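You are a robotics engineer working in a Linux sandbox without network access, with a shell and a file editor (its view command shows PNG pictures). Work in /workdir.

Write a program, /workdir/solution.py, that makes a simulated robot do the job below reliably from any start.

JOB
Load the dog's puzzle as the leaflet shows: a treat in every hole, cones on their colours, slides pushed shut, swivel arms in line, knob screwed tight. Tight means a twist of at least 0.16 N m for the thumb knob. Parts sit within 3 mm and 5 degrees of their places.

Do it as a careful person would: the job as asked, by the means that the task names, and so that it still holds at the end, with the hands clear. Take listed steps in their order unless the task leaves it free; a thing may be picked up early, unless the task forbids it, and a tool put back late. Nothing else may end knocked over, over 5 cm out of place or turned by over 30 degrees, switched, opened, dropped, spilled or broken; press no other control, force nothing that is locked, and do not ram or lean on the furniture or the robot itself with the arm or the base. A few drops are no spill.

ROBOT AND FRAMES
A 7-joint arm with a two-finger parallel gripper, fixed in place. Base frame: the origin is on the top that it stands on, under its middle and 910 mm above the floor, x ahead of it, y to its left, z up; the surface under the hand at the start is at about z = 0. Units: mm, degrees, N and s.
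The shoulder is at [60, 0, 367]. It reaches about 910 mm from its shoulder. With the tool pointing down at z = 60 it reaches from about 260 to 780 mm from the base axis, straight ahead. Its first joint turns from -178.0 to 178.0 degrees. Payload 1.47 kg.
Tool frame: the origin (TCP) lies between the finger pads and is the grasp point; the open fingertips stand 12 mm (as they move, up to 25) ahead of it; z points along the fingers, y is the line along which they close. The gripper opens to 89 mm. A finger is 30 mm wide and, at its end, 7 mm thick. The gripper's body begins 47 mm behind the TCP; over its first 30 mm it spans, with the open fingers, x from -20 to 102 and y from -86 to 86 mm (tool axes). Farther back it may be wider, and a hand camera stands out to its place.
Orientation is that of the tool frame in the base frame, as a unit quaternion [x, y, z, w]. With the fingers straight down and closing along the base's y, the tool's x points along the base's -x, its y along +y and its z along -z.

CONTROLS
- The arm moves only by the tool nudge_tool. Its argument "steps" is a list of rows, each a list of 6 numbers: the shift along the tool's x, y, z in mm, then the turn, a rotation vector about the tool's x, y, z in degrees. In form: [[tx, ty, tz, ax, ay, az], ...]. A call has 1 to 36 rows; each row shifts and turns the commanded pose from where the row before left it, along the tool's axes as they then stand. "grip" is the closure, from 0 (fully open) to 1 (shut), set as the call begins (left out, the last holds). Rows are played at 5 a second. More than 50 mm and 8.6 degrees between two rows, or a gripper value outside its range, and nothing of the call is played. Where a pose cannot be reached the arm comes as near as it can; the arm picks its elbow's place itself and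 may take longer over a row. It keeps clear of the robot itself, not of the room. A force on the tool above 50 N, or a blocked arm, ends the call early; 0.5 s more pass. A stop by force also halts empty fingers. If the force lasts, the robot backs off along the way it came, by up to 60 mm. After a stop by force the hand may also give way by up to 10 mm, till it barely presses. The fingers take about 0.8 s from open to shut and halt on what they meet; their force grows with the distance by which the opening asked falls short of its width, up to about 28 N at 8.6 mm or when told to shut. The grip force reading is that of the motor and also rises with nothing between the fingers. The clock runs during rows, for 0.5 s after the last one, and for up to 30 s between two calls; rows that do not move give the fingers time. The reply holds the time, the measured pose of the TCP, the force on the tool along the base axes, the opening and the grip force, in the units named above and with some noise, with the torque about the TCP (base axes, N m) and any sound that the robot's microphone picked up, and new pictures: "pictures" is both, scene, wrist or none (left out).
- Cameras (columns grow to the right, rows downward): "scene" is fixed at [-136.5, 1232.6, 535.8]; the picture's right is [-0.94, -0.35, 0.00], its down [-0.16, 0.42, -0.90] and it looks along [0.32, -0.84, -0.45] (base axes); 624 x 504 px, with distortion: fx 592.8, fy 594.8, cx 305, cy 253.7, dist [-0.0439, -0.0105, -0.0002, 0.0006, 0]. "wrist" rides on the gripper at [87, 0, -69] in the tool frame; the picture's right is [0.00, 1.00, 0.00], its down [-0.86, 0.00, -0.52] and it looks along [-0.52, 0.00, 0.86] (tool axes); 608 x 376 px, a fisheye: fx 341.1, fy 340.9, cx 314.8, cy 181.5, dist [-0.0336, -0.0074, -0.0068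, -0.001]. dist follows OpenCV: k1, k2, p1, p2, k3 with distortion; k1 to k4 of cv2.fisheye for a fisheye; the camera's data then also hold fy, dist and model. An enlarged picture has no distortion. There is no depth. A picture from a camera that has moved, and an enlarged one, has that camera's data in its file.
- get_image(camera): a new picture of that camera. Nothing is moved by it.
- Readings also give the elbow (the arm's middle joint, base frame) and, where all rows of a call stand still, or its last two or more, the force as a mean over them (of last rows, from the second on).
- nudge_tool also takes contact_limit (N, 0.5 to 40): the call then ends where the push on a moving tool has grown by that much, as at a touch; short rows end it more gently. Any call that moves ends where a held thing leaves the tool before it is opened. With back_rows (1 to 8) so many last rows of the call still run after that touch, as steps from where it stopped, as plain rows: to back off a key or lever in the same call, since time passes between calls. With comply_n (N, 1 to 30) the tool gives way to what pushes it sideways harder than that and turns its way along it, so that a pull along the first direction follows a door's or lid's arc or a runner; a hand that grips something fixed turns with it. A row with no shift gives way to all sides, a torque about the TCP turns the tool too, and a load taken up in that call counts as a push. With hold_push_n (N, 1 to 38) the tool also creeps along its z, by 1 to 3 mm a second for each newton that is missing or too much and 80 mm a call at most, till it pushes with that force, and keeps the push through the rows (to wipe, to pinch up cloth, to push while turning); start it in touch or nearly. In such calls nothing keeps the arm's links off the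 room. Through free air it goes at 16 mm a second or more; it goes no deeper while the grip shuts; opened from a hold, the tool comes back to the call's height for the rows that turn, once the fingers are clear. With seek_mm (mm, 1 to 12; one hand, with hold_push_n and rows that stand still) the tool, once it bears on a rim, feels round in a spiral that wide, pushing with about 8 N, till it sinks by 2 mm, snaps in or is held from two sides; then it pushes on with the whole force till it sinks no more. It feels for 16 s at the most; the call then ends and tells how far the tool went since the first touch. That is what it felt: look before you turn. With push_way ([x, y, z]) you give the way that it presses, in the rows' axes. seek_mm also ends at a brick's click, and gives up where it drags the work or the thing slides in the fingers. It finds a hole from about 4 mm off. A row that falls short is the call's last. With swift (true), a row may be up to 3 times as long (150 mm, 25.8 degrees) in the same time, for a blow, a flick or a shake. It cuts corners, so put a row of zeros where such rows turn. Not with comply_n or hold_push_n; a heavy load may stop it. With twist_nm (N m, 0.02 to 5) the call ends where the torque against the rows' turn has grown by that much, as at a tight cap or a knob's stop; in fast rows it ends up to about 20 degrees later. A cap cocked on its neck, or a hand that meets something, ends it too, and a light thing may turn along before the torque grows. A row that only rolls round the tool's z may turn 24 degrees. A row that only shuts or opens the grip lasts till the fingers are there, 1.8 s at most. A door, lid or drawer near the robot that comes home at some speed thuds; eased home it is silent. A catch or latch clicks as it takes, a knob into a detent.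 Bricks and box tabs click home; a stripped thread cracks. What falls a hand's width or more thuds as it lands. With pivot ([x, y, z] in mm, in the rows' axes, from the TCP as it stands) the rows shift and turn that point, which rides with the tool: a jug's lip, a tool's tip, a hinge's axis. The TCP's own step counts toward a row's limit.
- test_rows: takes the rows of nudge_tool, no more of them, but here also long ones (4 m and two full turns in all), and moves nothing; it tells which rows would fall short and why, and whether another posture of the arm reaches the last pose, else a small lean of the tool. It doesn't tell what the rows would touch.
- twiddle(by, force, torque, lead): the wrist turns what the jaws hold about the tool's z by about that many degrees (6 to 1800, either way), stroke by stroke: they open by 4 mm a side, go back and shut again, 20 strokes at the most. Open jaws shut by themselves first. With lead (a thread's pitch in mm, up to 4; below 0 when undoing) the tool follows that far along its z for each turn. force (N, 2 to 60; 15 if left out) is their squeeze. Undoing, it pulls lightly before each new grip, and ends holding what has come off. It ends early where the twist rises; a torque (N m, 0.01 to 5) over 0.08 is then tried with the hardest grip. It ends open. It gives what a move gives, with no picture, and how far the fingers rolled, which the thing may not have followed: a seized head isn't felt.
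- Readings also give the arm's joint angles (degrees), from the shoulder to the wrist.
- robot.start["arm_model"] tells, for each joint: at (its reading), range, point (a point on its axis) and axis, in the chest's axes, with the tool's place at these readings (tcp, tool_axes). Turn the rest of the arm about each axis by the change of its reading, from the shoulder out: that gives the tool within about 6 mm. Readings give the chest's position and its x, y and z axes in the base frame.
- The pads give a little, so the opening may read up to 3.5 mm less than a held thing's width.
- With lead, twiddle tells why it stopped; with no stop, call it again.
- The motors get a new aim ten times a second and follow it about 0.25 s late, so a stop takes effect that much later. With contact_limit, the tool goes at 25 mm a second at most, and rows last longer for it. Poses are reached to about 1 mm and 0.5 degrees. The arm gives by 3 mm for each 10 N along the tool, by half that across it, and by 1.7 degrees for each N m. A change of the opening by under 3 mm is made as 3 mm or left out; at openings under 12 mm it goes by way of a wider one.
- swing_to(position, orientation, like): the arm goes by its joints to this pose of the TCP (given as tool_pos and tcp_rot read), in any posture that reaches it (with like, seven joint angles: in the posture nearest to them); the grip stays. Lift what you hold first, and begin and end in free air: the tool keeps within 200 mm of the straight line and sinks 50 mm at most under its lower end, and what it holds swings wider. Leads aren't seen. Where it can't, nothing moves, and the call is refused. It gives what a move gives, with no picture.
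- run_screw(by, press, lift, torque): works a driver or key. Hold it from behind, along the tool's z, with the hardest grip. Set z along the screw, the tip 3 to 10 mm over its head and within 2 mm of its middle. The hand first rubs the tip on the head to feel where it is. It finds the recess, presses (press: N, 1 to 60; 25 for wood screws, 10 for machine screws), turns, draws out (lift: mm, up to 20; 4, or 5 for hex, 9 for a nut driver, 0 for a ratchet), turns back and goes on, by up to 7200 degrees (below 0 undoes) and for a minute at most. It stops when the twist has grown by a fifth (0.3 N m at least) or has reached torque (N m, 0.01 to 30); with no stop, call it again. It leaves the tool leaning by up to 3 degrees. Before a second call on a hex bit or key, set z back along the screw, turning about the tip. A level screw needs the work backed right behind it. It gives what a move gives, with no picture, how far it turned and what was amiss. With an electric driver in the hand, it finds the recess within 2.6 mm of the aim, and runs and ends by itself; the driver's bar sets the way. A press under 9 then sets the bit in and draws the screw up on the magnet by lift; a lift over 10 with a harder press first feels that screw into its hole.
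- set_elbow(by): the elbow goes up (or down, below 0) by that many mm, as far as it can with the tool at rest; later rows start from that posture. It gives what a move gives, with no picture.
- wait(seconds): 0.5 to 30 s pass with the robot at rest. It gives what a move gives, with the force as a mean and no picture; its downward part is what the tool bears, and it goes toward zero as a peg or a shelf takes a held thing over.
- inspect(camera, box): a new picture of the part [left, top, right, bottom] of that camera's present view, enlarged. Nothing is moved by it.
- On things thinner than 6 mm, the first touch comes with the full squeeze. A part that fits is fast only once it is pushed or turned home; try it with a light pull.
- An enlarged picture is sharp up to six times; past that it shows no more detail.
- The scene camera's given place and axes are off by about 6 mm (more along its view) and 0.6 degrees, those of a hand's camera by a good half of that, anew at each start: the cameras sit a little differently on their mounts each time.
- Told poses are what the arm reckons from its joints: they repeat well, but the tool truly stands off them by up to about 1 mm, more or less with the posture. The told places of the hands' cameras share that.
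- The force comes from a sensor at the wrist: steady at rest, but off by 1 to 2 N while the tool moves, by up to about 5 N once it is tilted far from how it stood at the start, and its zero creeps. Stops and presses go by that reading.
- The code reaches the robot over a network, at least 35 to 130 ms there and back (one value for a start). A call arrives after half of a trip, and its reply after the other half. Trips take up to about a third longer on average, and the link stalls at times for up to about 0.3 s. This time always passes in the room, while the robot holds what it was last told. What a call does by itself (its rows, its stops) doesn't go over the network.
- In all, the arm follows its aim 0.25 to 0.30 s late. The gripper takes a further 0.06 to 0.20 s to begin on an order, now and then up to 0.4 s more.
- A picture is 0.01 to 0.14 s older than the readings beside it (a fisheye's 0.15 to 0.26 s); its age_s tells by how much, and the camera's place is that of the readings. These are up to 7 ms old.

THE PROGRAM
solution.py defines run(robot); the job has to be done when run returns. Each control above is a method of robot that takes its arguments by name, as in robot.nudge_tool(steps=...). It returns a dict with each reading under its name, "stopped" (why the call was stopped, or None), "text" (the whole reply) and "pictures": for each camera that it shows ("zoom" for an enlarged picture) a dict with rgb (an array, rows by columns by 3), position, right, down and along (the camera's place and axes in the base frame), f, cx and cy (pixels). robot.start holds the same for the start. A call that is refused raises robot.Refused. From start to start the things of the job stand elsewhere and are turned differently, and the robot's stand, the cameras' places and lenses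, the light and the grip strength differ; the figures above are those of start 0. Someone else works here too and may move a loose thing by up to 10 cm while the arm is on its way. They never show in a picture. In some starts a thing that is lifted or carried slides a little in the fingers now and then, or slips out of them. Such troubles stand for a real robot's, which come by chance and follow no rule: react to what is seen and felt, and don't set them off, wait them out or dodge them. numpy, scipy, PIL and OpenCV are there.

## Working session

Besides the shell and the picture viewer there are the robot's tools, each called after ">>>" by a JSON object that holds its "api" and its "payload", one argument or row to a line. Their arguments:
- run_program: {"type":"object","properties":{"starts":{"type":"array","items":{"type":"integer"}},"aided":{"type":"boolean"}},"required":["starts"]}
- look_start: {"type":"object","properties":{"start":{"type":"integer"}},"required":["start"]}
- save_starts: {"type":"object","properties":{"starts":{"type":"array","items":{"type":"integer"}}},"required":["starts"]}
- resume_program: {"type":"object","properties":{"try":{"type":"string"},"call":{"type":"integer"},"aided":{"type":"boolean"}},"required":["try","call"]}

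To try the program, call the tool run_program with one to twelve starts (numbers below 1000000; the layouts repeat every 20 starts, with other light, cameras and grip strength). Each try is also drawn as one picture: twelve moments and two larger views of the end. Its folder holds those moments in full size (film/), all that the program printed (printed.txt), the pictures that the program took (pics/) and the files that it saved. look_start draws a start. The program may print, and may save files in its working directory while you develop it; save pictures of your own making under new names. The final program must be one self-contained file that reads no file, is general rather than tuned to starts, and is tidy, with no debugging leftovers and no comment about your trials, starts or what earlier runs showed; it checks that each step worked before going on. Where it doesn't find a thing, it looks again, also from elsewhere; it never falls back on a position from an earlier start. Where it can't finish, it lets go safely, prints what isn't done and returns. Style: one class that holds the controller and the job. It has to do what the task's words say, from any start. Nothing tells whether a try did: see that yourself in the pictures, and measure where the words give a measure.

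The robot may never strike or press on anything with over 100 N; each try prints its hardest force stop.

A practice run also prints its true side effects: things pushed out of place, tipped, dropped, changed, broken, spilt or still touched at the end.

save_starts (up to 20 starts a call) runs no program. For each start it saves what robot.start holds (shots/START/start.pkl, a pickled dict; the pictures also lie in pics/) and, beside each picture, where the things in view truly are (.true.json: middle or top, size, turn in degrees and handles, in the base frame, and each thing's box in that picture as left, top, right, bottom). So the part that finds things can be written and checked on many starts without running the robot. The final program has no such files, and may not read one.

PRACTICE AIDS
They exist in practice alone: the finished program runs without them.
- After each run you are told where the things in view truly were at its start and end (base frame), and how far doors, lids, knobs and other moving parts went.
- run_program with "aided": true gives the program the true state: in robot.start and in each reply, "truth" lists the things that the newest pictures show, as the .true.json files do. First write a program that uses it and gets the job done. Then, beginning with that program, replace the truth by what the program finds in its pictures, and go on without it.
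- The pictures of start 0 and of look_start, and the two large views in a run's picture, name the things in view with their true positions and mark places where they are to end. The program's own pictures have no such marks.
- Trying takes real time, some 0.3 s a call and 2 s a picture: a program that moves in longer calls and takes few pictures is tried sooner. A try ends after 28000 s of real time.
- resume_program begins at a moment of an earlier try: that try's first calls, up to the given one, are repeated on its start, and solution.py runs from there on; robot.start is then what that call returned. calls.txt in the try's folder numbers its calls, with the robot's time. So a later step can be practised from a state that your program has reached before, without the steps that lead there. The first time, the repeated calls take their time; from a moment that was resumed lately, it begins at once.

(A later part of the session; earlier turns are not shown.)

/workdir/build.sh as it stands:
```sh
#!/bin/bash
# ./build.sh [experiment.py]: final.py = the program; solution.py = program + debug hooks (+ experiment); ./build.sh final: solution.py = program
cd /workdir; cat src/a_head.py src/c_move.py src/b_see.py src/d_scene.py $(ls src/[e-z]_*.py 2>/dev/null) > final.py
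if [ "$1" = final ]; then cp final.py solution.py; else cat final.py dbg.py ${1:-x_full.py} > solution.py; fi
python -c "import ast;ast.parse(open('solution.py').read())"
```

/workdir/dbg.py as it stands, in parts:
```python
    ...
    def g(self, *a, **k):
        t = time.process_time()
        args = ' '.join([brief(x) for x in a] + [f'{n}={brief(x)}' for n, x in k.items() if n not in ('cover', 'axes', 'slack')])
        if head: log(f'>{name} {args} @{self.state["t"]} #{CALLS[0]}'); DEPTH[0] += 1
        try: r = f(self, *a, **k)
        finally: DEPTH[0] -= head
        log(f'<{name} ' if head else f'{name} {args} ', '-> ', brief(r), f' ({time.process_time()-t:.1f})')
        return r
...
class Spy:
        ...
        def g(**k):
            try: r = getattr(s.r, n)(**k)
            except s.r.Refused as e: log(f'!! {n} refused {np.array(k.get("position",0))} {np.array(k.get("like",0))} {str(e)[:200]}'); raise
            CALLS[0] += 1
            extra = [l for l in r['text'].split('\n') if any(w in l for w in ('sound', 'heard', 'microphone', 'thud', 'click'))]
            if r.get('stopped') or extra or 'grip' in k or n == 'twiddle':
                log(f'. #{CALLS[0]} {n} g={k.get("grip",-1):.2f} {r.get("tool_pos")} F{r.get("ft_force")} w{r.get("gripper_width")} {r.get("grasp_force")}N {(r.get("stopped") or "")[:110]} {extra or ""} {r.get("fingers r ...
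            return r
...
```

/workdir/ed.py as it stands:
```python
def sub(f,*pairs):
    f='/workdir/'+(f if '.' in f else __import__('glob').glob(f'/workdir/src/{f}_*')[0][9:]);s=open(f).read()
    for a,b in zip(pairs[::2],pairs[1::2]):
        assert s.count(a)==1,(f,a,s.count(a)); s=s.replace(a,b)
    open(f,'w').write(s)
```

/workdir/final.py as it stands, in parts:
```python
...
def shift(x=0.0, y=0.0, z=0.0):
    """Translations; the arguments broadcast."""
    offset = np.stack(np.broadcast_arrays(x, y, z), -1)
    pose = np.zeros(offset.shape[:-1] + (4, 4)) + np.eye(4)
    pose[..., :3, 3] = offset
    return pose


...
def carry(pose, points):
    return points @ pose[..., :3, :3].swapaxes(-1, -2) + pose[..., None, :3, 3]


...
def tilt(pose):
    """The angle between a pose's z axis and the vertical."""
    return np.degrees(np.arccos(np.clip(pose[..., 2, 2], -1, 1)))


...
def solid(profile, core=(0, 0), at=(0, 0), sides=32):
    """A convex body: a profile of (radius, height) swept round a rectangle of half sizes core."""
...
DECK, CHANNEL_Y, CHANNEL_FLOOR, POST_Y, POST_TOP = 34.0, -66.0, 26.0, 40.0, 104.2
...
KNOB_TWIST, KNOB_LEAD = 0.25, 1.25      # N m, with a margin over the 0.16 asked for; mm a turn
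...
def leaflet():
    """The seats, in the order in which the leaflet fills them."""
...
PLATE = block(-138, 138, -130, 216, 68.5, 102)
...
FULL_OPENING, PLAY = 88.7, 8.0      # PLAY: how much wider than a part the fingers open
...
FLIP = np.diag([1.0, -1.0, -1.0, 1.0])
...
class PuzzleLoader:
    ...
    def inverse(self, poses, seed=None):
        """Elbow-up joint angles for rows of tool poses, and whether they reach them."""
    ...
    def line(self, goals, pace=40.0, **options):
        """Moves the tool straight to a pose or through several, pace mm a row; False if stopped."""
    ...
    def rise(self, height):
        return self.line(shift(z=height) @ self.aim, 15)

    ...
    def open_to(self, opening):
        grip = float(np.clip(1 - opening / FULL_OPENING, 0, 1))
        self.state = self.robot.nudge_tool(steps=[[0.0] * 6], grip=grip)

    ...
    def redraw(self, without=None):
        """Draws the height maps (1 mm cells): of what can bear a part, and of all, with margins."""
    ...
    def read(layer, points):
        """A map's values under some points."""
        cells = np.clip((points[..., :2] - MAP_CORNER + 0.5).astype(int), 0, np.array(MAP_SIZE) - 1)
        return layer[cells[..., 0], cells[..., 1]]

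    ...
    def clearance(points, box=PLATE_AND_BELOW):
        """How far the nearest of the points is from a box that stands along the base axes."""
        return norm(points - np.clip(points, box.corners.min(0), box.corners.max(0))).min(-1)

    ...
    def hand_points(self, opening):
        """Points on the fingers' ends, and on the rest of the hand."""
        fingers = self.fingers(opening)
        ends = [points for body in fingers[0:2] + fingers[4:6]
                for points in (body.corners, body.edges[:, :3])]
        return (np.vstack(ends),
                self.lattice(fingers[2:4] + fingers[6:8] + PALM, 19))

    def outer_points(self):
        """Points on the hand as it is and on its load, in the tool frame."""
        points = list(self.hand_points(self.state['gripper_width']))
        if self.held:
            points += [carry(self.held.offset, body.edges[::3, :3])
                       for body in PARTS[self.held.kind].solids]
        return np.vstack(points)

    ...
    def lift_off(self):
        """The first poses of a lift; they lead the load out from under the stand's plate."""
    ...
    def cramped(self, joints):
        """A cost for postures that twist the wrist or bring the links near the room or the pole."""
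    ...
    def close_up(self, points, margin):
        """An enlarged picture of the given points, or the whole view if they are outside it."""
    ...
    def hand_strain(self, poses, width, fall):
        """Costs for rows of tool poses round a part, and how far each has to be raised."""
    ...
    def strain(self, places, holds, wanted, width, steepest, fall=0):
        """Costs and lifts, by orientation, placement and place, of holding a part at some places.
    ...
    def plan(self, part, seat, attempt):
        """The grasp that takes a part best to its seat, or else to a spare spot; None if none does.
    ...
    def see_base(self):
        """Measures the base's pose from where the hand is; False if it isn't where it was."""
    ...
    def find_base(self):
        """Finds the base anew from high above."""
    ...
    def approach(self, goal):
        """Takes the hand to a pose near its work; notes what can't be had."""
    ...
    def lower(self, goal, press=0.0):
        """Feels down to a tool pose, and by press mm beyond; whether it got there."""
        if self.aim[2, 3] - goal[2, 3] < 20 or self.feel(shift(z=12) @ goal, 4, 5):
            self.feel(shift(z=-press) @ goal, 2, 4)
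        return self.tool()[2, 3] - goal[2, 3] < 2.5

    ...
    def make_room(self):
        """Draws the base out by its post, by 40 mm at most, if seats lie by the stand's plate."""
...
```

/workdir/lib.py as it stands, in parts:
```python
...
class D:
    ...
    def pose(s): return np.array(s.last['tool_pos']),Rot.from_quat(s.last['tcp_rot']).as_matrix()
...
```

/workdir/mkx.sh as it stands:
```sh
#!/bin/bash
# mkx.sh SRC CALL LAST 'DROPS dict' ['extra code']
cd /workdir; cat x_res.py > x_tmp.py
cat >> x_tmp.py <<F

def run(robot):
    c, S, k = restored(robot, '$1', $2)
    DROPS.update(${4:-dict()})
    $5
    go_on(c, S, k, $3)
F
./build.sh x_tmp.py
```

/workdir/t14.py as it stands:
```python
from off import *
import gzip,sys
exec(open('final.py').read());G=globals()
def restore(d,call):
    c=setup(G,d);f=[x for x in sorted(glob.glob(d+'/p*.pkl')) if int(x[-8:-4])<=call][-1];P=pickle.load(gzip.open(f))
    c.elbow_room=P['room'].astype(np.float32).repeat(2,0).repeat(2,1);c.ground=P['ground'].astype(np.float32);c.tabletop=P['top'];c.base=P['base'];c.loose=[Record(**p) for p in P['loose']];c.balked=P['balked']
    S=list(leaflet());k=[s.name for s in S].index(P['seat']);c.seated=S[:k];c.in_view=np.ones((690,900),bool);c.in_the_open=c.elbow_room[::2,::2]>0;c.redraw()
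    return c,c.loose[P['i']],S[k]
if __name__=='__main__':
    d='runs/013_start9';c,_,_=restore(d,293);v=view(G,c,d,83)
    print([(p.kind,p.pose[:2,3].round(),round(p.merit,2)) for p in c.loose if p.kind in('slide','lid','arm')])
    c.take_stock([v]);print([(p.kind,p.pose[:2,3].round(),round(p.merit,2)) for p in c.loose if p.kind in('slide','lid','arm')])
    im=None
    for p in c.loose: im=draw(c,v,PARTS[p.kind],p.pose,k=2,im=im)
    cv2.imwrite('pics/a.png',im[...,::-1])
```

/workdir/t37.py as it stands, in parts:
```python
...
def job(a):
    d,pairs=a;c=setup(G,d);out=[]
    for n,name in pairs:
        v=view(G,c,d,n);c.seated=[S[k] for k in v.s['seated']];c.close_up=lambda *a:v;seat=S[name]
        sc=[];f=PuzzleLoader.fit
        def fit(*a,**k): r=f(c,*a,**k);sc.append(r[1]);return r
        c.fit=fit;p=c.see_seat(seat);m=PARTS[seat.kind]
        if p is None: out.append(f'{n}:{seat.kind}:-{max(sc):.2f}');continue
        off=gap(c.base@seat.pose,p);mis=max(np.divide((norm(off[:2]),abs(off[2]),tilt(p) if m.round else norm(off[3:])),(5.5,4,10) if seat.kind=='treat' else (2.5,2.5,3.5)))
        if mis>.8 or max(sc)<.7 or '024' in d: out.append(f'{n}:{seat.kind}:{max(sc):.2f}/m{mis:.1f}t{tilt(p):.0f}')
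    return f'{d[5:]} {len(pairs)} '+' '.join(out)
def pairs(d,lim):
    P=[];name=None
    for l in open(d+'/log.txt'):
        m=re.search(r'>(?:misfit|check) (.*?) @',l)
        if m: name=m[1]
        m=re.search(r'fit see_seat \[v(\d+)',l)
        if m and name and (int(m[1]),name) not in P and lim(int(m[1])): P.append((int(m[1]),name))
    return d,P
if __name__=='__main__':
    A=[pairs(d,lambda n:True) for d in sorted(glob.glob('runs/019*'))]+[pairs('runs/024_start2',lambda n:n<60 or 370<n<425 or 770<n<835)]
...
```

```bash
cd /workdir && cat > e10.py <<'E'
from ed import sub
sub('a', '''BLOCKED = 1e4 ''', '''RUN_UP = 40.0                       # how far the hand comes in along its fingers under the plate
BLOCKED = 1e4 ''')
sub('c', "steps=[[0.0] * 6], grip=grip", "steps=[[0.0] * 6] * 4, grip=grip")
sub('e', '''    def hand_strain(self, poses, width, fall):
''', '''    def hand_strain(self, poses, width, fall, run_up):
''', '''        plate = self.clearance(hand)
''', '''        drawn_back = self.clearance(hand - run_up * poses[clear, None, :3, 2])
        plate = np.maximum(self.clearance(hand), np.minimum(self.clearance(hand, PLATE), drawn_back))
''', 'steepest, fall=0):', 'steepest, fall=0, run_up=0):',
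'self.hand_strain(poses[chunk], width, fall)', 'self.hand_strain(poses[chunk], width, fall, run_up)',
'''                picks, _ = self.strain(part.pose @ spins, holds, slackness < BLOCKED, model.width, steepest)
''', '''                picks, _ = self.strain(part.pose @ spins, holds, slackness < BLOCKED, model.width,
                                       steepest, run_up=RUN_UP)
''')
sub('f', '''        tips = carry(part.pose @ hold, self.hand_points(model.width)[0])
        hover = shift(z=carry(part.pose, model.corners)[:, 2].max() - tips[:, 2].min() + 22)
        self.open_to(model.width + PLAY)
        if not self.approach(hover @ part.pose @ hold):
''', '''        self.open_to(model.width + PLAY)
        hand = self.outer_points()
        entry = max((hold, hold @ shift(z=-RUN_UP)),
                    key=lambda pose: min(self.clearance(carry(part.pose @ pose, hand)), 11))
        lowest = carry(part.pose @ entry, hand)[:, 2].min()
        hover = shift(z=max(carry(part.pose, model.corners)[:, 2].max() + 22 - lowest, 0))
        if not self.approach(hover @ part.pose @ entry):
''', '''        if not (self.approach(hover @ pose @ hold) and self.lower(pose @ hold)):
            self.balked.append(pose @ hold)
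            self.line(hover @ pose @ hold, 15)
''', '''        if not (self.approach(hover @ pose @ entry) and self.lower(pose @ hold)):
            self.balked.append(pose @ hold)
            self.line(hover @ pose @ entry, 15)
''', '''        self.held = None
        self.rise(45)

    def carrying''', '''        self.held = None
        way = self.lift_off()
        self.line([*way, shift(z=35) @ way[-1]], 15)

    def carrying''',
'''        """Draws the base out by its post, by 40 mm at most, if seats lie by the stand's plate."""
        seats = carry(self.base, np.array([seat.pose[:3, 3] for seat in leaflet()]))
        if self.clearance(seats) > 20:
            return
''', '''        """Draws the base out by its post, by 36 mm at most, if seats lie by the stand's plate.

        Returns False if the base was not where it had been seen.
        """
        seats = carry(self.base, np.array([seat.pose[:3, 3] for seat in leaflet()]))
        if self.clearance(seats) > 20:
            return True
''', '''        if hold is None or not (self.approach(shift(z=70) @ self.base @ hold) and self.see_base()):
            return
''', '''        if hold is None or not self.approach(shift(z=70) @ self.base @ hold):
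            return True
        if not self.see_base():
            self.find_base()
            return False
''', '''            self.find_base()
        self.redraw()

    def set_aside''', '''            self.find_base()
        self.redraw()
        return True

    def set_aside''', '''                self.make_room()
''', '''                any(self.make_room() for _ in range(2))
''')
E
python e10.py && ./build.sh && cat > t38.py <<'E'
from t14 import *
c,part,seat=restore('runs/026_start8',896)
for x in (152,140,130,120,110,100):
    part.pose[0,3]=x;p=c.plan(part,seat,0)
    print(x,p and (round(p.cost),p.direct,tilt(part.pose@p.spin@p.hold@FLIP).round()))
E
python t38.py; grep -n "trav" -B3 -A2 runs/026_start12/log.txt | cut -c1-170 | head -8;  sed -n '568,576p' runs/026_start3/log.txt | cut -c1-170
```

```text
152 (43, True, np.float64(20.0))
140 (71, True, np.float64(40.0))
130 None
120 None
110 None
100 None
566-  plan {kind=treat pose=<[807.   95.    0.4] y-5.4 t0.0> merit=2.00} right treat in the upper arm 0 -> {cost=25.89 hold=<[-4.4  0.  30.8] y0.0 t10.0> direct=True} (0.
567-  >pick {kind=treat pose=<[807.   95.    0.4] y-5.4 t0.0> merit=2.00} {cost=25.89 hold=<[-4.4  0.  30.8] y0.0 t10.0> direct=True} @1110.6 #745
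568-    . #746 nudge_tool g=0.66 [769.8, 108.5, 151.8] F[-0.7, 0.3, -0.2] w28.8 0.0N   
569:    travel failed <[803.5  97.6  65.8] y-35.4 t10.0>
570-  <pick -> False (0.0)
571-  >study {kind=treat pose=<[807.   95.    0.4] y-5.4 t0.0> merit=2.00} @1113.7 #746
>fill left treat in the upper arm @1144.7 #758
  >study {kind=treat pose=<[133.2 723.3   9. ] y1.6 t2.6> merit=1.86} @1144.7 #758
    measure {kind=treat pose=<[133.2 723.3   9. ] y1.6 t2.6> merit=1.86} [v198,v200] -> 0.94 (0.2)
  <study -> {kind=treat pose=<[132.8 723.1  10.5] y1.9 t0.0> merit=2.00} (1.8)
  plan {kind=treat pose=<[132.8 723.1  10.5] y1.9 t0.0> merit=2.00} left treat in the upper arm 0 -> {cost=21.21 hold=<[ 0.   0.  31.1] y0.0 t0.0> direct=True} (0.9)
  >pick {kind=treat pose=<[132.8 723.1  10.5] y1.9 t0.0> merit=2.00} {cost=21.21 hold=<[ 0.   0.  31.1] y0.0 t0.0> direct=True} @1157.2 #767
    . #768 nudge_tool g=0.66 [104.6, 699.4, 161.8] F[0.1, -0.4, -0.4] w29.5 0.0N   
    travel failed <[132.8 723.1  73.6] y76.9 t0.0>
  <pick -> False (0.0)
```

```bash
cd /workdir && python - <<'E'
from ed import sub
sub('a','RUN_UP = 40.0','RUN_UP = 55.0')
sub('e','''        cost = self.cramped(joints) + np.maximum(13 - margin, 0) ** 2 / 4 + abs(joints[:, 6]) / 200
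''','''        cost = (self.cramped(joints) + np.maximum(13 - margin, 0) ** 2 / 4 + abs(joints[:, 6]) / 200
                + np.maximum(45 - joints[:, 3], 0) / 2)
''')
E
./build.sh && python t38.py && python - <<'E'
from t14 import *
for d,call in (('runs/026_start12',745),('runs/026_start3',767),('runs/026_start3',815)):
    c,part,seat=restore(d,call);p=c.plan(part,seat,0);g=part.pose@p.spin@p.hold
    print(part.pose[:3,3],round(p.cost),tilt(g@FLIP).round(),c.inverse(shift(z=np.array([0,35,70]))@g))
E
./mkx.sh 026_start8 887 19
```

```text
152 (43, True, np.float64(20.0))
140 (54, True, np.float64(30.0))
130 (78, True, np.float64(40.0))
120 None
110 None
100 None
[807.02  95.04   0.45] 26 10.0 (array([[ 8.71, 82.08, -0.17, 35.89, -5.82, 53.42, 32.16],
       [ 8.71, 75.73, -0.15, 41.9 , -5.82, 53.76, 32.12],
       [ 8.73, 71.06, -0.13, 44.73, -5.71, 55.58, 31.92]]), array([ True,  True,  True]))
[132.76 723.11  10.46] 26 10.0 (array([[ 81.77,  73.02,   0.26,  50.49,  10.2 ,  51.16, 118.91],
       [ 81.74,  68.3 ,   0.23,  53.35,   9.99,  53.  , 119.27],
       [ 81.69,  64.35,   0.2 ,  54.75,   9.72,  55.53, 119.74]]), array([ True,  True,  True]))
[132.52 722.6   10.67] 26 10.0 (array([[ 83.23,  68.42,   0.15,  60.23,   5.39,  42.2 , -25.89],
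       [ 83.21,  63.87,   0.13,  62.6 ,   5.21,  44.36, -25.64],
       [ 83.18,  59.91,   0.11,  63.86,   5.01,  47.07, -25.35]]), array([ True,  True,  True]))
```

>>> {"api": "resume_program", "payload": {
  "try": "026_start8",
  "call": 887
}}

```text
start 8: the program ran to its end; ended at 1940 s after 137 calls; force stops 0; side effects: none; picture: runs/027_start8/film.png
truly, at the start (base frame, mm): dog puzzle base middle [236.0, -116.0, 52.0], turned -136.0 degrees; dog treat middle [537.0, 405.0, 8.0], turned -24.0 degrees; dog treat middle [463.0, 287.0, 8.0], turned 164.0 degrees; dog treat middle [499.0, 223.0, 18.0], turned 161.0 degrees; dog treat middle [373.0, 46.0, 8.0], turned 149.0 degrees; dog treat middle [440.0, -27.0, 8.0], turned -122.0 degrees; dog treat middle [152.0, 97.0, 8.0], turned 22.0 degrees; dog treat middle [296.0, 120.0, 8.0], turned 102.0 degrees; dog treat middle [656.0, 107.0, 18.0], turned 90.0 degrees; dog treat middle [644.0, 265.0, 8.0], turned -97.0 degrees; dog treat middle [421.0, 74.0, 8.0], turned 99.0 degrees; red cone middle [730.0, 27.0, 25.0], turned 46.0 degrees; yellow cone middle [303.0, 231.0, 25.0], turned 55.0 degrees; green cone middle [500.0, -77.0, 25.0], turned 43.0 degrees; blue cone middle [694.0, 151.0, 35.0], turned -80.0 degrees; slide cover middle [-31.0, -410.0, 24.0], turned -175.0 degrees
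truly, at the end (base frame, mm): dog puzzle base middle [260.0, -180.0, 52.0], turned -140.0 degrees; red cone middle [347.0, -113.0, 49.0], turned 11.0 degrees; yellow cone middle [390.0, -162.0, 49.0], turned 51.0 degrees; green cone middle [222.0, -306.0, 49.0], turned -16.0 degrees; blue cone middle [180.0, -255.0, 49.0], turned -75.0 degrees; slide cover middle [156.0, -183.0, 40.0], turned 40.0 degrees; slide cover middle [280.0, -78.0, 40.0], turned -140.0 degrees; swivel arm middle [286.0, -210.0, 69.0], turned 40.0 degrees; swivel arm middle [287.0, -211.0, 46.0], turned -140.0 degrees; swivel cover middle [286.0, -211.0, 86.0], turned 40.0 degrees; thumb knob middle [286.0, -211.0, 104.0], turned -163.0 degrees; dog puzzle leaflet middle [548.0, -290.0, 133.0], turned -145.0 degrees; biscuit barrel lid middle [311.0, -594.0, 189.0], turned -165.0 degrees
right treat in the upper arm 0.13 1611; lid 0.26 1680; knob 0.11 1928;
```

```bash
cd /workdir && for a in "14 415" "4 601" "9 494"; do set -- $a; awk -v s=$2 'NR>s && /^>fill/{exit} NR>s' runs/026_start$1/log.txt | grep "lower\|nudge_tool g=-1\|see_held \[\|see_seat" | cut -c1-135 | sed 's/^ *//' | tail -n +2; echo; done; python show.py 026_start12 224:s12 226:s12 228:s12
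```

```text
lower <[260.9 -85.8  40.4] y-78.6 t9.9> -> True (0.0)
>place lower swivel arm @882.8 #574
>line_up lower swivel arm <[332.3 181.8  34.2] y-87.7 t0.1> @882.8 #574
fit see_held [v154] 1.00 d[ 0.   0.3 -0.3 -0.2  0.1  0.1]
. #584 nudge_tool g=-1.00 [332.8, 177.9, 122.9] F[0.2, 0.3, 0.6] w46.1 22.9N stopped in row 6: the force on the tool changed by as 
lower <[332.3 177.8  64.9] y-87.7 t10.2> 1 -> False (0.0)
. #585 nudge_tool g=-1.00 [332.8, 177.9, 122.9] F[0.6, 0.4, 0.6] w46.1 22.5N stopped in row 2: the force on the tool changed by as 
lower <[332.8 177.9  64.9] y-87.7 t10.2> 1 -> False (0.0)
. #586 nudge_tool g=-1.00 [332.8, 177.8, 122.9] F[0.4, 0.2, 1.3] w46.1 22.4N stopped in row 2: the force on the tool changed by as 
lower <[332.8 177.9  64.9] y-87.7 t10.2> 1 -> False (0.0)
. #587 nudge_tool g=-1.00 [332.8, 177.8, 122.9] F[0.6, 0.7, 0.4] w46.1 22.5N stopped in row 2: the force on the tool changed by as 
lower <[332.8 177.8  64.9] y-87.7 t10.2> 1 -> False (0.0)
>line_up lower swivel arm <[332.  182.5  33.7] y-87.7 t0.0> @899.4 #589
fit see_held [v156] 1.00 d[ 0.  -0.1  0.5 -0.1  0.1  0. ]
lower <[332.6 178.6  64.8] y-87.7 t10.3> 1 -> True (0.0)
>check lower swivel arm @914.8 #601
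fit see_seat [v158] 0.99 n1 first 0.99 [ 0.3  0.4 -0.  -0.   0.1 -0.3]

fit see_held [v209] 0.97 d[ 0.3 -0.6  0.3  0.1 -0.2  0.1]
. #825 nudge_tool g=-1.00 [286.6, -166.6, 119.2] F[-0.5, 0.7, -0.4] w46.1 27.5N stopped in row 2: the force on the tool changed by 
lower <[ 286.9 -166.2  107.4] y42.1 t0.2> 1 -> False (0.0)
. #826 nudge_tool g=-1.00 [286.6, -166.6, 119.2] F[-0.3, 0.6, -0.4] w46.1 27.3N stopped in row 2: the force on the tool changed by 
lower <[ 286.6 -166.6  107.4] y42.1 t0.2> 1 -> False (0.0)
. #827 nudge_tool g=-1.00 [286.6, -166.6, 119.2] F[-0.4, 0.8, -0.6] w46.1 27.9N stopped in row 2: the force on the tool changed by 
lower <[ 286.6 -166.6  107.4] y42.1 t0.2> 1 -> False (0.0)
. #828 nudge_tool g=-1.00 [286.6, -166.6, 119.2] F[-0.6, 0.7, -0.3] w46.1 27.8N stopped in row 2: the force on the tool changed by 
lower <[ 286.6 -166.6  107.4] y42.1 t0.2> 1 -> False (0.0)
fit see_held [v211] 0.99 d[-0.1  0.1  0.  -0.  -0.   0. ]
. #840 nudge_tool g=-1.00 [287.2, -166.3, 106.8] F[0.2, 1.0, -1.1] w46.1 27.2N stopped in row 7: the force on the tool changed by a
lower <[ 286.9 -166.8  107.3] y42.0 t0.2> 1 -> True (0.0)
fit see_seat [v213] 0.94 n1 first 0.94 [-0.2  0.2 -0.4 -0.3  0.1 -0.2]

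lower <[ 280.7 -160.1   41.2] y-89.8 t10.0> -> True (0.0)
>place lower swivel arm @1020.5 #666
>line_up lower swivel arm <[304.8 100.2  34.7] y-87.0 t0.1> @1020.5 #666
fit see_held [v170] 0.99 d[-0.  -0.  -0.6  0.2  0.4 -0.1]
. #677 nudge_tool g=-1.00 [304.9, 98.0, 124.2] F[1.4, -0.2, 0.2] w46.0 27.9N stopped in row 6: the force on the tool changed by as 
lower <[304.6  97.4  66.3] y-86.7 t9.8> 1 -> False (0.0)
. #678 nudge_tool g=-1.00 [304.7, 98.0, 124.2] F[0.3, -0.1, 1.3] w46.0 27.8N stopped in row 2: the force on the tool changed by as 
lower <[304.9  98.   66.3] y-86.7 t9.8> 1 -> False (0.0)
. #679 nudge_tool g=-1.00 [304.8, 98.0, 124.2] F[1.1, 0.2, 0.3] w46.0 28.4N stopped in row 2: the force on the tool changed by as m
lower <[304.7  98.   66.3] y-86.7 t9.8> 1 -> False (0.0)
. #680 nudge_tool g=-1.00 [304.6, 97.9, 124.2] F[0.6, -0.2, 1.0] w46.0 27.8N stopped in row 2: the force on the tool changed by as 
lower <[304.8  98.   66.3] y-86.7 t9.8> 1 -> False (0.0)
>line_up lower swivel arm <[304.8 101.2  34.7] y-86.9 t0.0> @1036.8 #682
fit see_held [v172] 0.99 d[ 0.1 -0.1 -0.4 -0.1 -0.1  0.1]
. #692 nudge_tool g=-1.00 [305.5, 96.7, 66.3] F[0.9, 0.4, -0.8] w46.0 27.6N stopped in row 7: the force on the tool changed by as m
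lower <[305.   97.5  66.3] y-86.8 t9.9> 1 -> True (0.0)
>check lower swivel arm @1051.9 #694
fit see_seat [v174] 0.97 n1 first 0.97 [ 0.5 -0.7 -0.2 -0.   0.3 -0.1]
```

View /workdir/pics/a.png

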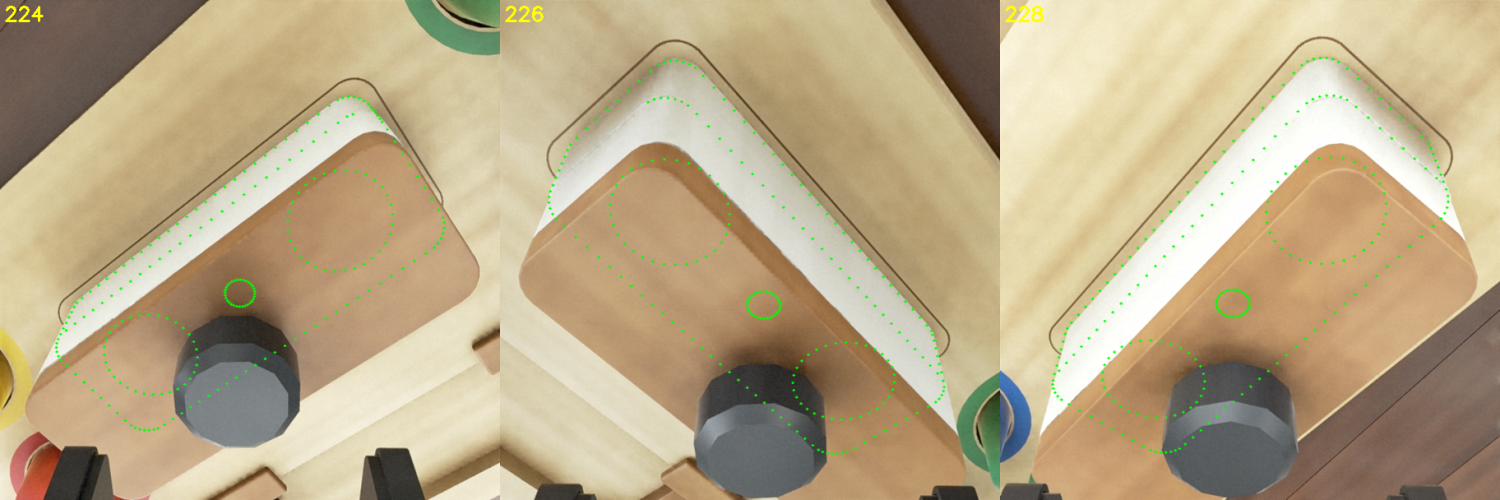

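```bash
cd /workdir && python - <<'E'
from ed import sub
sub('a','''KNOB_TWIST, KNOB_LEAD''','''JOINT = solid([(9.5, 56), (9.5, 58)], (51.8, 14.8), (0, POST_Y))    # of the arms, white on white
KNOB_TWIST, KNOB_LEAD''')
sub('f','''        view = self.close_up(carry(pose, model.corners), 10)
        turns''','''        if any(other.kind == 'lid' for other in self.seated):
            cover.append((self.base, JOINT))
        view = self.close_up(carry(pose, model.corners), 10)
        turns''')
E
./build.sh && python - <<'E'
import re
src=open('t37.py').read().split("if __name__")[0].replace("if mis>.8 or max(sc)<.7 or '024' in d:","if any(s.kind=='lid' for s in c.seated):")
exec(src)
for d in sorted(glob.glob('runs/026*')): print(job(pairs(d,lambda n:n>205)))
E
```

```text
026_start12 8 222:knob:0.96/m0.3t0 224:arm:1.00/m0.2t0 226:arm:0.92/m0.3t0 228:arm:0.98/m0.2t0 230:arm:0.87/m0.5t0 232:arm:0.85/m0.5t0 234:lid:0.99/m0.2t0
026_start14 7 225:knob:0.91/m0.3t0 227:arm:0.77/m0.5t0 229:arm:0.77/m1.1t0 231:arm:0.82/m0.3t1 233:lid:0.96/m0.2t1
026_start3 8 249:knob:0.94/m0.2t0 251:arm:1.00/m0.2t0 253:arm:0.98/m0.4t0 255:lid:0.90/m1.3t3 257:lid:1.00/m0.3t1
026_start4 5 222:knob:0.97/m0.3t0 224:arm:1.00/m0.1t0 226:arm:0.98/m0.1t0 228:lid:1.00/m0.2t1
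026_start8 3 
026_start9 7 241:knob:0.96/m0.2t0 243:arm:0.98/m0.3t0 245:arm:0.99/m0.3t1 247:lid:1.00/m0.3t1
```

>>> {"api": "run_program", "payload": {
  "starts": [20,21,25,26,30,33,35,36,37,38,39]
}}

```text
start 20: the simulator could not run this start; take another

start 21: the program ran to its end; ended at 2041 s after 1024 calls; force stops 0; side effects: none; picture: runs/028_start21/film.png
truly, at the start (base frame, mm): dog puzzle base middle [284.0, 131.0, 52.0], turned -86.0 degrees; dog treat middle [542.0, 559.0, 8.0], turned 39.0 degrees; dog treat middle [158.0, 391.0, 8.0], turned 133.0 degrees; dog treat middle [413.0, 320.0, 8.0], turned 165.0 degrees; dog treat middle [323.0, 368.0, 8.0], turned 121.0 degrees; dog treat middle [239.0, 640.0, 18.0], turned -111.0 degrees; dog treat middle [315.0, 543.0, 18.0], turned 89.0 degrees; dog treat middle [459.0, 157.0, 8.0], turned -71.0 degrees; dog treat middle [134.0, 313.0, 8.0], turned 60.0 degrees; dog treat middle [506.0, 624.0, 8.0], turned 37.0 degrees; dog treat middle [-13.0, 329.0, 8.0], turned 165.0 degrees; red cone middle [35.0, 402.0, 25.0], turned 50.0 degrees; yellow cone middle [365.0, 613.0, 35.0], turned 25.0 degrees; green cone middle [224.0, 344.0, 25.0], turned -6.0 degrees; blue cone middle [78.0, 596.0, 25.0], turned -31.0 degrees; slide cover middle [546.0, 24.0, 14.0], turned -9.0 degrees
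truly, at the end (base frame, mm): dog puzzle base middle [283.0, 131.0, 52.0], turned -86.0 degrees; red cone middle [281.0, 243.0, 49.0], turned -10.0 degrees; yellow cone middle [347.0, 245.0, 49.0], turned 32.0 degrees; green cone middle [360.0, 26.0, 49.0], turned -3.0 degrees; blue cone middle [296.0, 22.0, 49.0], turned -141.0 degrees; slide cover middle [222.0, 46.0, 40.0], turned -86.0 degrees; slide cover middle [213.0, 208.0, 40.0], turned 94.0 degrees; swivel arm middle [324.0, 134.0, 69.0], turned -86.0 degrees; swivel arm middle [324.0, 133.0, 46.0], turned -86.0 degrees; swivel cover middle [324.0, 134.0, 86.0], turned -87.0 degrees; thumb knob middle [323.0, 134.0, 104.0], turned -163.0 degrees; dog puzzle leaflet middle [615.0, 302.0, 133.0], turned -96.0 degrees
The puzzle is loaded.
2040.5 s 1023 calls 260 cpu {'straight': 299, 'glide': 192, 'swing': 461}

start 25: the program ran to its end; ended at 1765 s after 922 calls; force stops 0; side effects: none; picture: runs/028_start25/film.png
truly, at the start (base frame, mm): dog puzzle base middle [270.0, 185.0, 52.0], turned -90.0 degrees; dog treat middle [93.0, 241.0, 8.0], turned -66.0 degrees; dog treat middle [263.0, 372.0, 8.0], turned 83.0 degrees; dog treat middle [94.0, 398.0, 8.0], turned -10.0 degrees; dog treat middle [514.0, 565.0, 8.0], turned 28.0 degrees; dog treat middle [49.0, 617.0, 8.0], turned -50.0 degrees; dog treat middle [541.0, 660.0, 8.0], turned -6.0 degrees; dog treat middle [445.0, 351.0, 8.0], turned 16.0 degrees; dog treat middle [308.0, 723.0, 11.0], turned -3.0 degrees; dog treat middle [349.0, 385.0, 8.0], turned -146.0 degrees; dog treat middle [200.0, 408.0, 8.0], turned -101.0 degrees; red cone middle [230.0, 636.0, 35.0], turned -74.0 degrees; yellow cone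 middle [293.0, 546.0, 35.0], turned 87.0 degrees; green cone middle [21.0, 516.0, 25.0], turned 21.0 degrees; blue cone middle [352.0, 613.0, 35.0], turned 39.0 degrees; slide cover middle [272.0, -231.0, 24.0], turned -71.0 degrees
truly, at the end (base frame, mm): dog puzzle base middle [270.0, 185.0, 52.0], turned -90.0 degrees; red cone middle [275.0, 294.0, 49.0], turned -121.0 degrees; yellow cone middle [340.0, 294.0, 49.0], turned 89.0 degrees; green cone middle [339.0, 74.0, 49.0], turned -57.0 degrees; blue cone middle [275.0, 75.0, 49.0], turned 45.0 degrees; slide cover middle [205.0, 266.0, 40.0], turned 90.0 degrees; slide cover middle [203.0, 104.0, 40.0], turned 90.0 degrees; swivel arm middle [310.0, 184.0, 46.0], turned -91.0 degrees; swivel arm middle [310.0, 184.0, 69.0], turned -90.0 degrees; swivel cover middle [310.0, 185.0, 86.0], turned 90.0 degrees; thumb knob middle [310.0, 184.0, 104.0], turned -177.0 degrees; dog puzzle leaflet middle [616.0, 305.0, 133.0], turned -98.0 degrees
The puzzle is loaded.
1764.8 s 921 calls 246 cpu {'straight': 199, 'glide': 137, 'swing': 396}

start 26: the simulator could not run this start; take another

start 30: the program ran to its end; ended at 1680 s after 861 calls; force stops 0; side effects: none; picture: runs/028_start30/film.png
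truly, at the start (base frame, mm): dog puzzle base middle [254.0, 220.0, 52.0], turned -91.0 degrees; dog treat middle [405.0, 618.0, 18.0], turned -27.0 degrees; dog treat middle [306.0, 428.0, 8.0], turned -172.0 degrees; dog treat middle [51.0, 577.0, 8.0], turned -36.0 degrees; dog treat middle [183.0, 782.0, 8.0], turned 159.0 degrees; dog treat middle [353.0, 461.0, 8.0], turned -151.0 degrees; dog treat middle [440.0, 251.0, 8.0], turned -100.0 degrees; dog treat middle [463.0, 469.0, 8.0], turned -168.0 degrees; dog treat middle [180.0, 698.0, 18.0], turned -54.0 degrees; dog treat middle [67.0, 356.0, 8.0], turned 157.0 degrees; dog treat middle [116.0, 628.0, 8.0], turned 179.0 degrees; red cone middle [427.0, 387.0, 25.0], turned 176.0 degrees; yellow cone middle [342.0, 562.0, 35.0], turned -4.0 degrees; green cone middle [275.0, 589.0, 35.0], turned -139.0 degrees; blue cone middle [463.0, 635.0, 30.0], turned -95.0 degrees; slide cover middle [296.0, -151.0, 24.0], turned 143.0 degrees
truly, at the end (base frame, mm): dog puzzle base middle [253.0, 220.0, 52.0], turned -91.0 degrees; red cone middle [260.0, 329.0, 49.0], turned 176.0 degrees; yellow cone middle [324.0, 329.0, 49.0], turned -13.0 degrees; green cone middle [321.0, 108.0, 49.0], turned -138.0 degrees; blue cone middle [256.0, 110.0, 49.0], turned -9.0 degrees; slide cover middle [189.0, 302.0, 40.0], turned 89.0 degrees; slide cover middle [187.0, 140.0, 40.0], turned 89.0 degrees; swivel arm middle [294.0, 220.0, 46.0], turned -91.0 degrees; swivel arm middle [293.0, 219.0, 69.0], turned -91.0 degrees; swivel cover middle [293.0, 220.0, 86.0], turned 89.0 degrees; thumb knob middle [293.0, 219.0, 104.0], turned -37.0 degrees; dog puzzle leaflet middle [622.0, 316.0, 133.0], turned -84.0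 degrees
The puzzle is loaded.
1680.0 s 861 calls 221 cpu {'straight': 149, 'glide': 158, 'swing': 400}

start 33: the program ran to its end; ended at 2303 s after 1248 calls; force stops 0; side effects: none; picture: runs/028_start33/film.png
truly, at the start (base frame, mm): dog puzzle base middle [275.0, 102.0, 52.0], turned -87.0 degrees; dog treat middle [32.0, 267.0, 8.0], turned -144.0 degrees; dog treat middle [389.0, 310.0, 8.0], turned 40.0 degrees; dog treat middle [465.0, 254.0, 8.0], turned -175.0 degrees; dog treat middle [368.0, 359.0, 8.0], turned 58.0 degrees; dog treat middle [465.0, 311.0, 8.0], turned -78.0 degrees; dog treat middle [77.0, 625.0, 8.0], turned -86.0 degrees; dog treat middle [288.0, 342.0, 8.0], turned -35.0 degrees; dog treat middle [313.0, 289.0, 8.0], turned -78.0 degrees; dog treat middle [194.0, 354.0, 8.0], turned 40.0 degrees; dog treat middle [113.0, 396.0, 8.0], turned -45.0 degrees; red cone middle [442.0, 144.0, 25.0], turned -176.0 degrees; yellow cone middle [413.0, 479.0, 35.0], turned 26.0 degrees; green cone middle [559.0, 524.0, 25.0], turned 142.0 degrees; blue cone middle [243.0, 466.0, 35.0], turned 105.0 degrees; slide cover middle [485.0, -224.0, 14.0], turned 8.0 degrees
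truly, at the end (base frame, mm): dog puzzle base middle [275.0, 102.0, 52.0], turned -87.0 degrees; red cone middle [275.0, 213.0, 49.0], turned 107.0 degrees; yellow cone middle [339.0, 216.0, 49.0], turned 32.0 degrees; green cone middle [351.0, -5.0, 49.0], turned 28.0 degrees; blue cone middle [285.0, -9.0, 49.0], turned 169.0 degrees; slide cover middle [213.0, 18.0, 40.0], turned 93.0 degrees; slide cover middle [206.0, 180.0, 40.0], turned 93.0 degrees; swivel arm middle [314.0, 104.0, 46.0], turned -88.0 degrees; swivel arm middle [315.0, 105.0, 69.0], turned -87.0 degrees; swivel cover middle [315.0, 104.0, 86.0], turned -87.0 degrees; thumb knob middle [315.0, 104.0, 104.0], turned 78.0 degrees; dog puzzle leaflet middle [612.0, 245.0, 133.0], turned -86.0 degrees
Not done: treat under the red cone
2302.8 s 1248 calls 321 cpu {'straight': 286, 'glide': 219, 'swing': 626}

start 35: the program ran to its end; ended at 2051 s after 1145 calls; force stops 0; side effects: none; picture: runs/028_start35/film.png
truly, at the start (base frame, mm): dog puzzle base middle [264.0, -8.0, 52.0], turned -90.0 degrees; dog treat middle [274.0, 418.0, 18.0], turned -107.0 degrees; dog treat middle [228.0, 562.0, 8.0], turned -89.0 degrees; dog treat middle [332.0, 230.0, 8.0], turned 71.0 degrees; dog treat middle [79.0, 348.0, 8.0], turned 13.0 degrees; dog treat middle [62.0, 449.0, 8.0], turned 150.0 degrees; dog treat middle [330.0, 335.0, 18.0], turned -133.0 degrees; dog treat middle [204.0, 195.0, 8.0], turned -163.0 degrees; dog treat middle [363.0, 182.0, 8.0], turned 161.0 degrees; dog treat middle [448.0, 294.0, 12.0], turned -150.0 degrees; dog treat middle [82.0, 283.0, 8.0], turned -169.0 degrees; red cone middle [78.0, 558.0, 25.0], turned -139.0 degrees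; yellow cone middle [445.0, 184.0, 25.0], turned -82.0 degrees; green cone middle [167.0, 461.0, 35.0], turned 68.0 degrees; blue cone middle [457.0, 422.0, 30.0], turned 108.0 degrees; slide cover middle [267.0, -447.0, 19.0], turned -58.0 degrees
truly, at the end (base frame, mm): dog puzzle base middle [263.0, -8.0, 52.0], turned -90.0 degrees; red cone middle [268.0, 102.0, 49.0], turned 129.0 degrees; yellow cone middle [334.0, 102.0, 49.0], turned -84.0 degrees; green cone middle [334.0, -118.0, 49.0], turned 9.0 degrees; blue cone middle [269.0, -117.0, 49.0], turned -165.0 degrees; slide cover middle [197.0, -89.0, 40.0], turned 90.0 degrees; slide cover middle [198.0, 73.0, 40.0], turned 90.0 degrees; swivel arm middle [303.0, -8.0, 69.0], turned -90.0 degrees; swivel arm middle [303.0, -8.0, 46.0], turned -90.0 degrees; swivel cover middle [304.0, -8.0, 86.0], turned 90.0 degrees; thumb knob middle [303.0, -8.0, 104.0], turned 147.0 degrees; dog puzzle leaflet middle [641.0, 124.0, 133.0], turned -84.0 degrees; biscuit barrel lid middle [640.0, -300.0, 189.0], turned -120.0 degrees
The puzzle is loaded.
2050.5 s 1145 calls 295 cpu {'straight': 210, 'glide': 172, 'swing': 546}

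start 36: the simulator could not run this start; take another

start 37: the program ran to its end; ended at 2407 s after 1451 calls; force stops 0; side effects: none; picture: runs/028_start37/film.png
truly, at the start (base frame, mm): dog puzzle base middle [261.0, 110.0, 52.0], turned -77.0 degrees; dog treat middle [261.0, 319.0, 8.0], turned -37.0 degrees; dog treat middle [189.0, 590.0, 18.0], turned -92.0 degrees; dog treat middle [208.0, 334.0, 8.0], turned 94.0 degrees; dog treat middle [239.0, 721.0, 8.0], turned 158.0 degrees; dog treat middle [-12.0, 459.0, 8.0], turned 45.0 degrees; dog treat middle [361.0, 314.0, 8.0], turned -164.0 degrees; dog treat middle [152.0, 393.0, 11.0], turned 84.0 degrees; dog treat middle [31.0, 293.0, 8.0], turned 4.0 degrees; dog treat middle [540.0, 546.0, 8.0], turned -115.0 degrees; dog treat middle [171.0, 688.0, 8.0], turned 1.0 degrees; red cone middle [442.0, 437.0, 35.0], turned -169.0 degrees; yellow cone middle [317.0, 411.0, 35.0], turned -108.0 degrees; green cone middle [451.0, 154.0, 25.0], turned 131.0 degrees; blue cone middle [404.0, 591.0, 35.0], turned 60.0 degrees; slide cover middle [231.0, -366.0, 14.0], turned -123.0 degrees
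truly, at the end (base frame, mm): dog puzzle base middle [261.0, 110.0, 52.0], turned -77.0 degrees; dog treat middle [294.0, 157.0, 69.0], turned 118.0 degrees; dog treat middle [322.0, 24.0, 45.0], turned 136.0 degrees; red cone middle [242.0, 219.0, 49.0], turned -140.0 degrees; yellow cone middle [305.0, 233.0, 49.0], turned -115.0 degrees; green cone middle [354.0, 18.0, 49.0], turned -7.0 degrees; blue cone middle [290.0, 4.0, 49.0], turned 57.0 degrees; slide cover middle [214.0, 16.0, 40.0], turned -77.0 degrees; slide cover middle [179.0, 175.0, 40.0], turned -77.0 degrees; swivel arm middle [301.0, 119.0, 46.0], turned -77.0 degrees; swivel arm middle [300.0, 120.0, 69.0], turned 103.0 degrees; swivel cover middle [464.0, -107.0, 6.0], turned -105.0 degrees; thumb knob middle [469.0, 4.0, 12.0], turned -87.0 degrees; dog puzzle leaflet middle [616.0, 238.0, 133.0], turned -95.0 degrees
Not done: right treat in the upper arm, lid, knob
2406.2 s 1451 calls 362 cpu {'straight': 230, 'glide': 242, 'swing': 801}

start 38: the simulator could not run this start; take another

start 39: the program ran to its end; ended at 2074 s after 1107 calls; force stops 0; side effects: none; picture: runs/028_start39/film.png
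truly, at the start (base frame, mm): dog puzzle base middle [252.0, 91.0, 52.0], turned -85.0 degrees; dog treat middle [-10.0, 488.0, 8.0], turned 168.0 degrees; dog treat middle [335.0, 589.0, 18.0], turned 98.0 degrees; dog treat middle [392.0, 355.0, 8.0], turned 133.0 degrees; dog treat middle [24.0, 293.0, 8.0], turned 150.0 degrees; dog treat middle [298.0, 409.0, 18.0], turned -60.0 degrees; dog treat middle [376.0, 574.0, 18.0], turned -85.0 degrees; dog treat middle [410.0, 296.0, 8.0], turned -59.0 degrees; dog treat middle [444.0, 380.0, 12.0], turned 26.0 degrees; dog treat middle [440.0, 209.0, 8.0], turned -166.0 degrees; dog treat middle [40.0, 525.0, 8.0], turned 116.0 degrees; red cone middle [164.0, 331.0, 25.0], turned 33.0 degrees; yellow cone middle [493.0, 483.0, 25.0], turned 106.0 degrees; green cone middle [199.0, 433.0, 35.0], turned -13.0 degrees; blue cone middle [265.0, 596.0, 35.0], turned 101.0 degrees; slide cover middle [481.0, -316.0, 14.0], turned -160.0 degrees
truly, at the end (base frame, mm): dog puzzle base middle [252.0, 91.0, 52.0], turned -85.0 degrees; red cone middle [247.0, 201.0, 49.0], turned -23.0 degrees; yellow cone middle [312.0, 207.0, 49.0], turned 116.0 degrees; green cone middle [331.0, -12.0, 49.0], turned -9.0 degrees; blue cone middle [267.0, -17.0, 49.0], turned 98.0 degrees; slide cover middle [179.0, 166.0, 40.0], turned -85.0 degrees; slide cover middle [194.0, 5.0, 40.0], turned 95.0 degrees; swivel arm middle [292.0, 94.0, 46.0], turned -85.0 degrees; swivel arm middle [291.0, 95.0, 69.0], turned 95.0 degrees; swivel cover middle [292.0, 94.0, 86.0], turned 95.0 degrees; thumb knob middle [291.0, 95.0, 104.0], turned 75.0 degrees; dog puzzle leaflet middle [653.0, 241.0, 133.0], turned -94.0 degrees
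The puzzle is loaded.
2073.3 s 1106 calls 277 cpu {'straight': 210, 'glide': 190, 'swing': 503}
```

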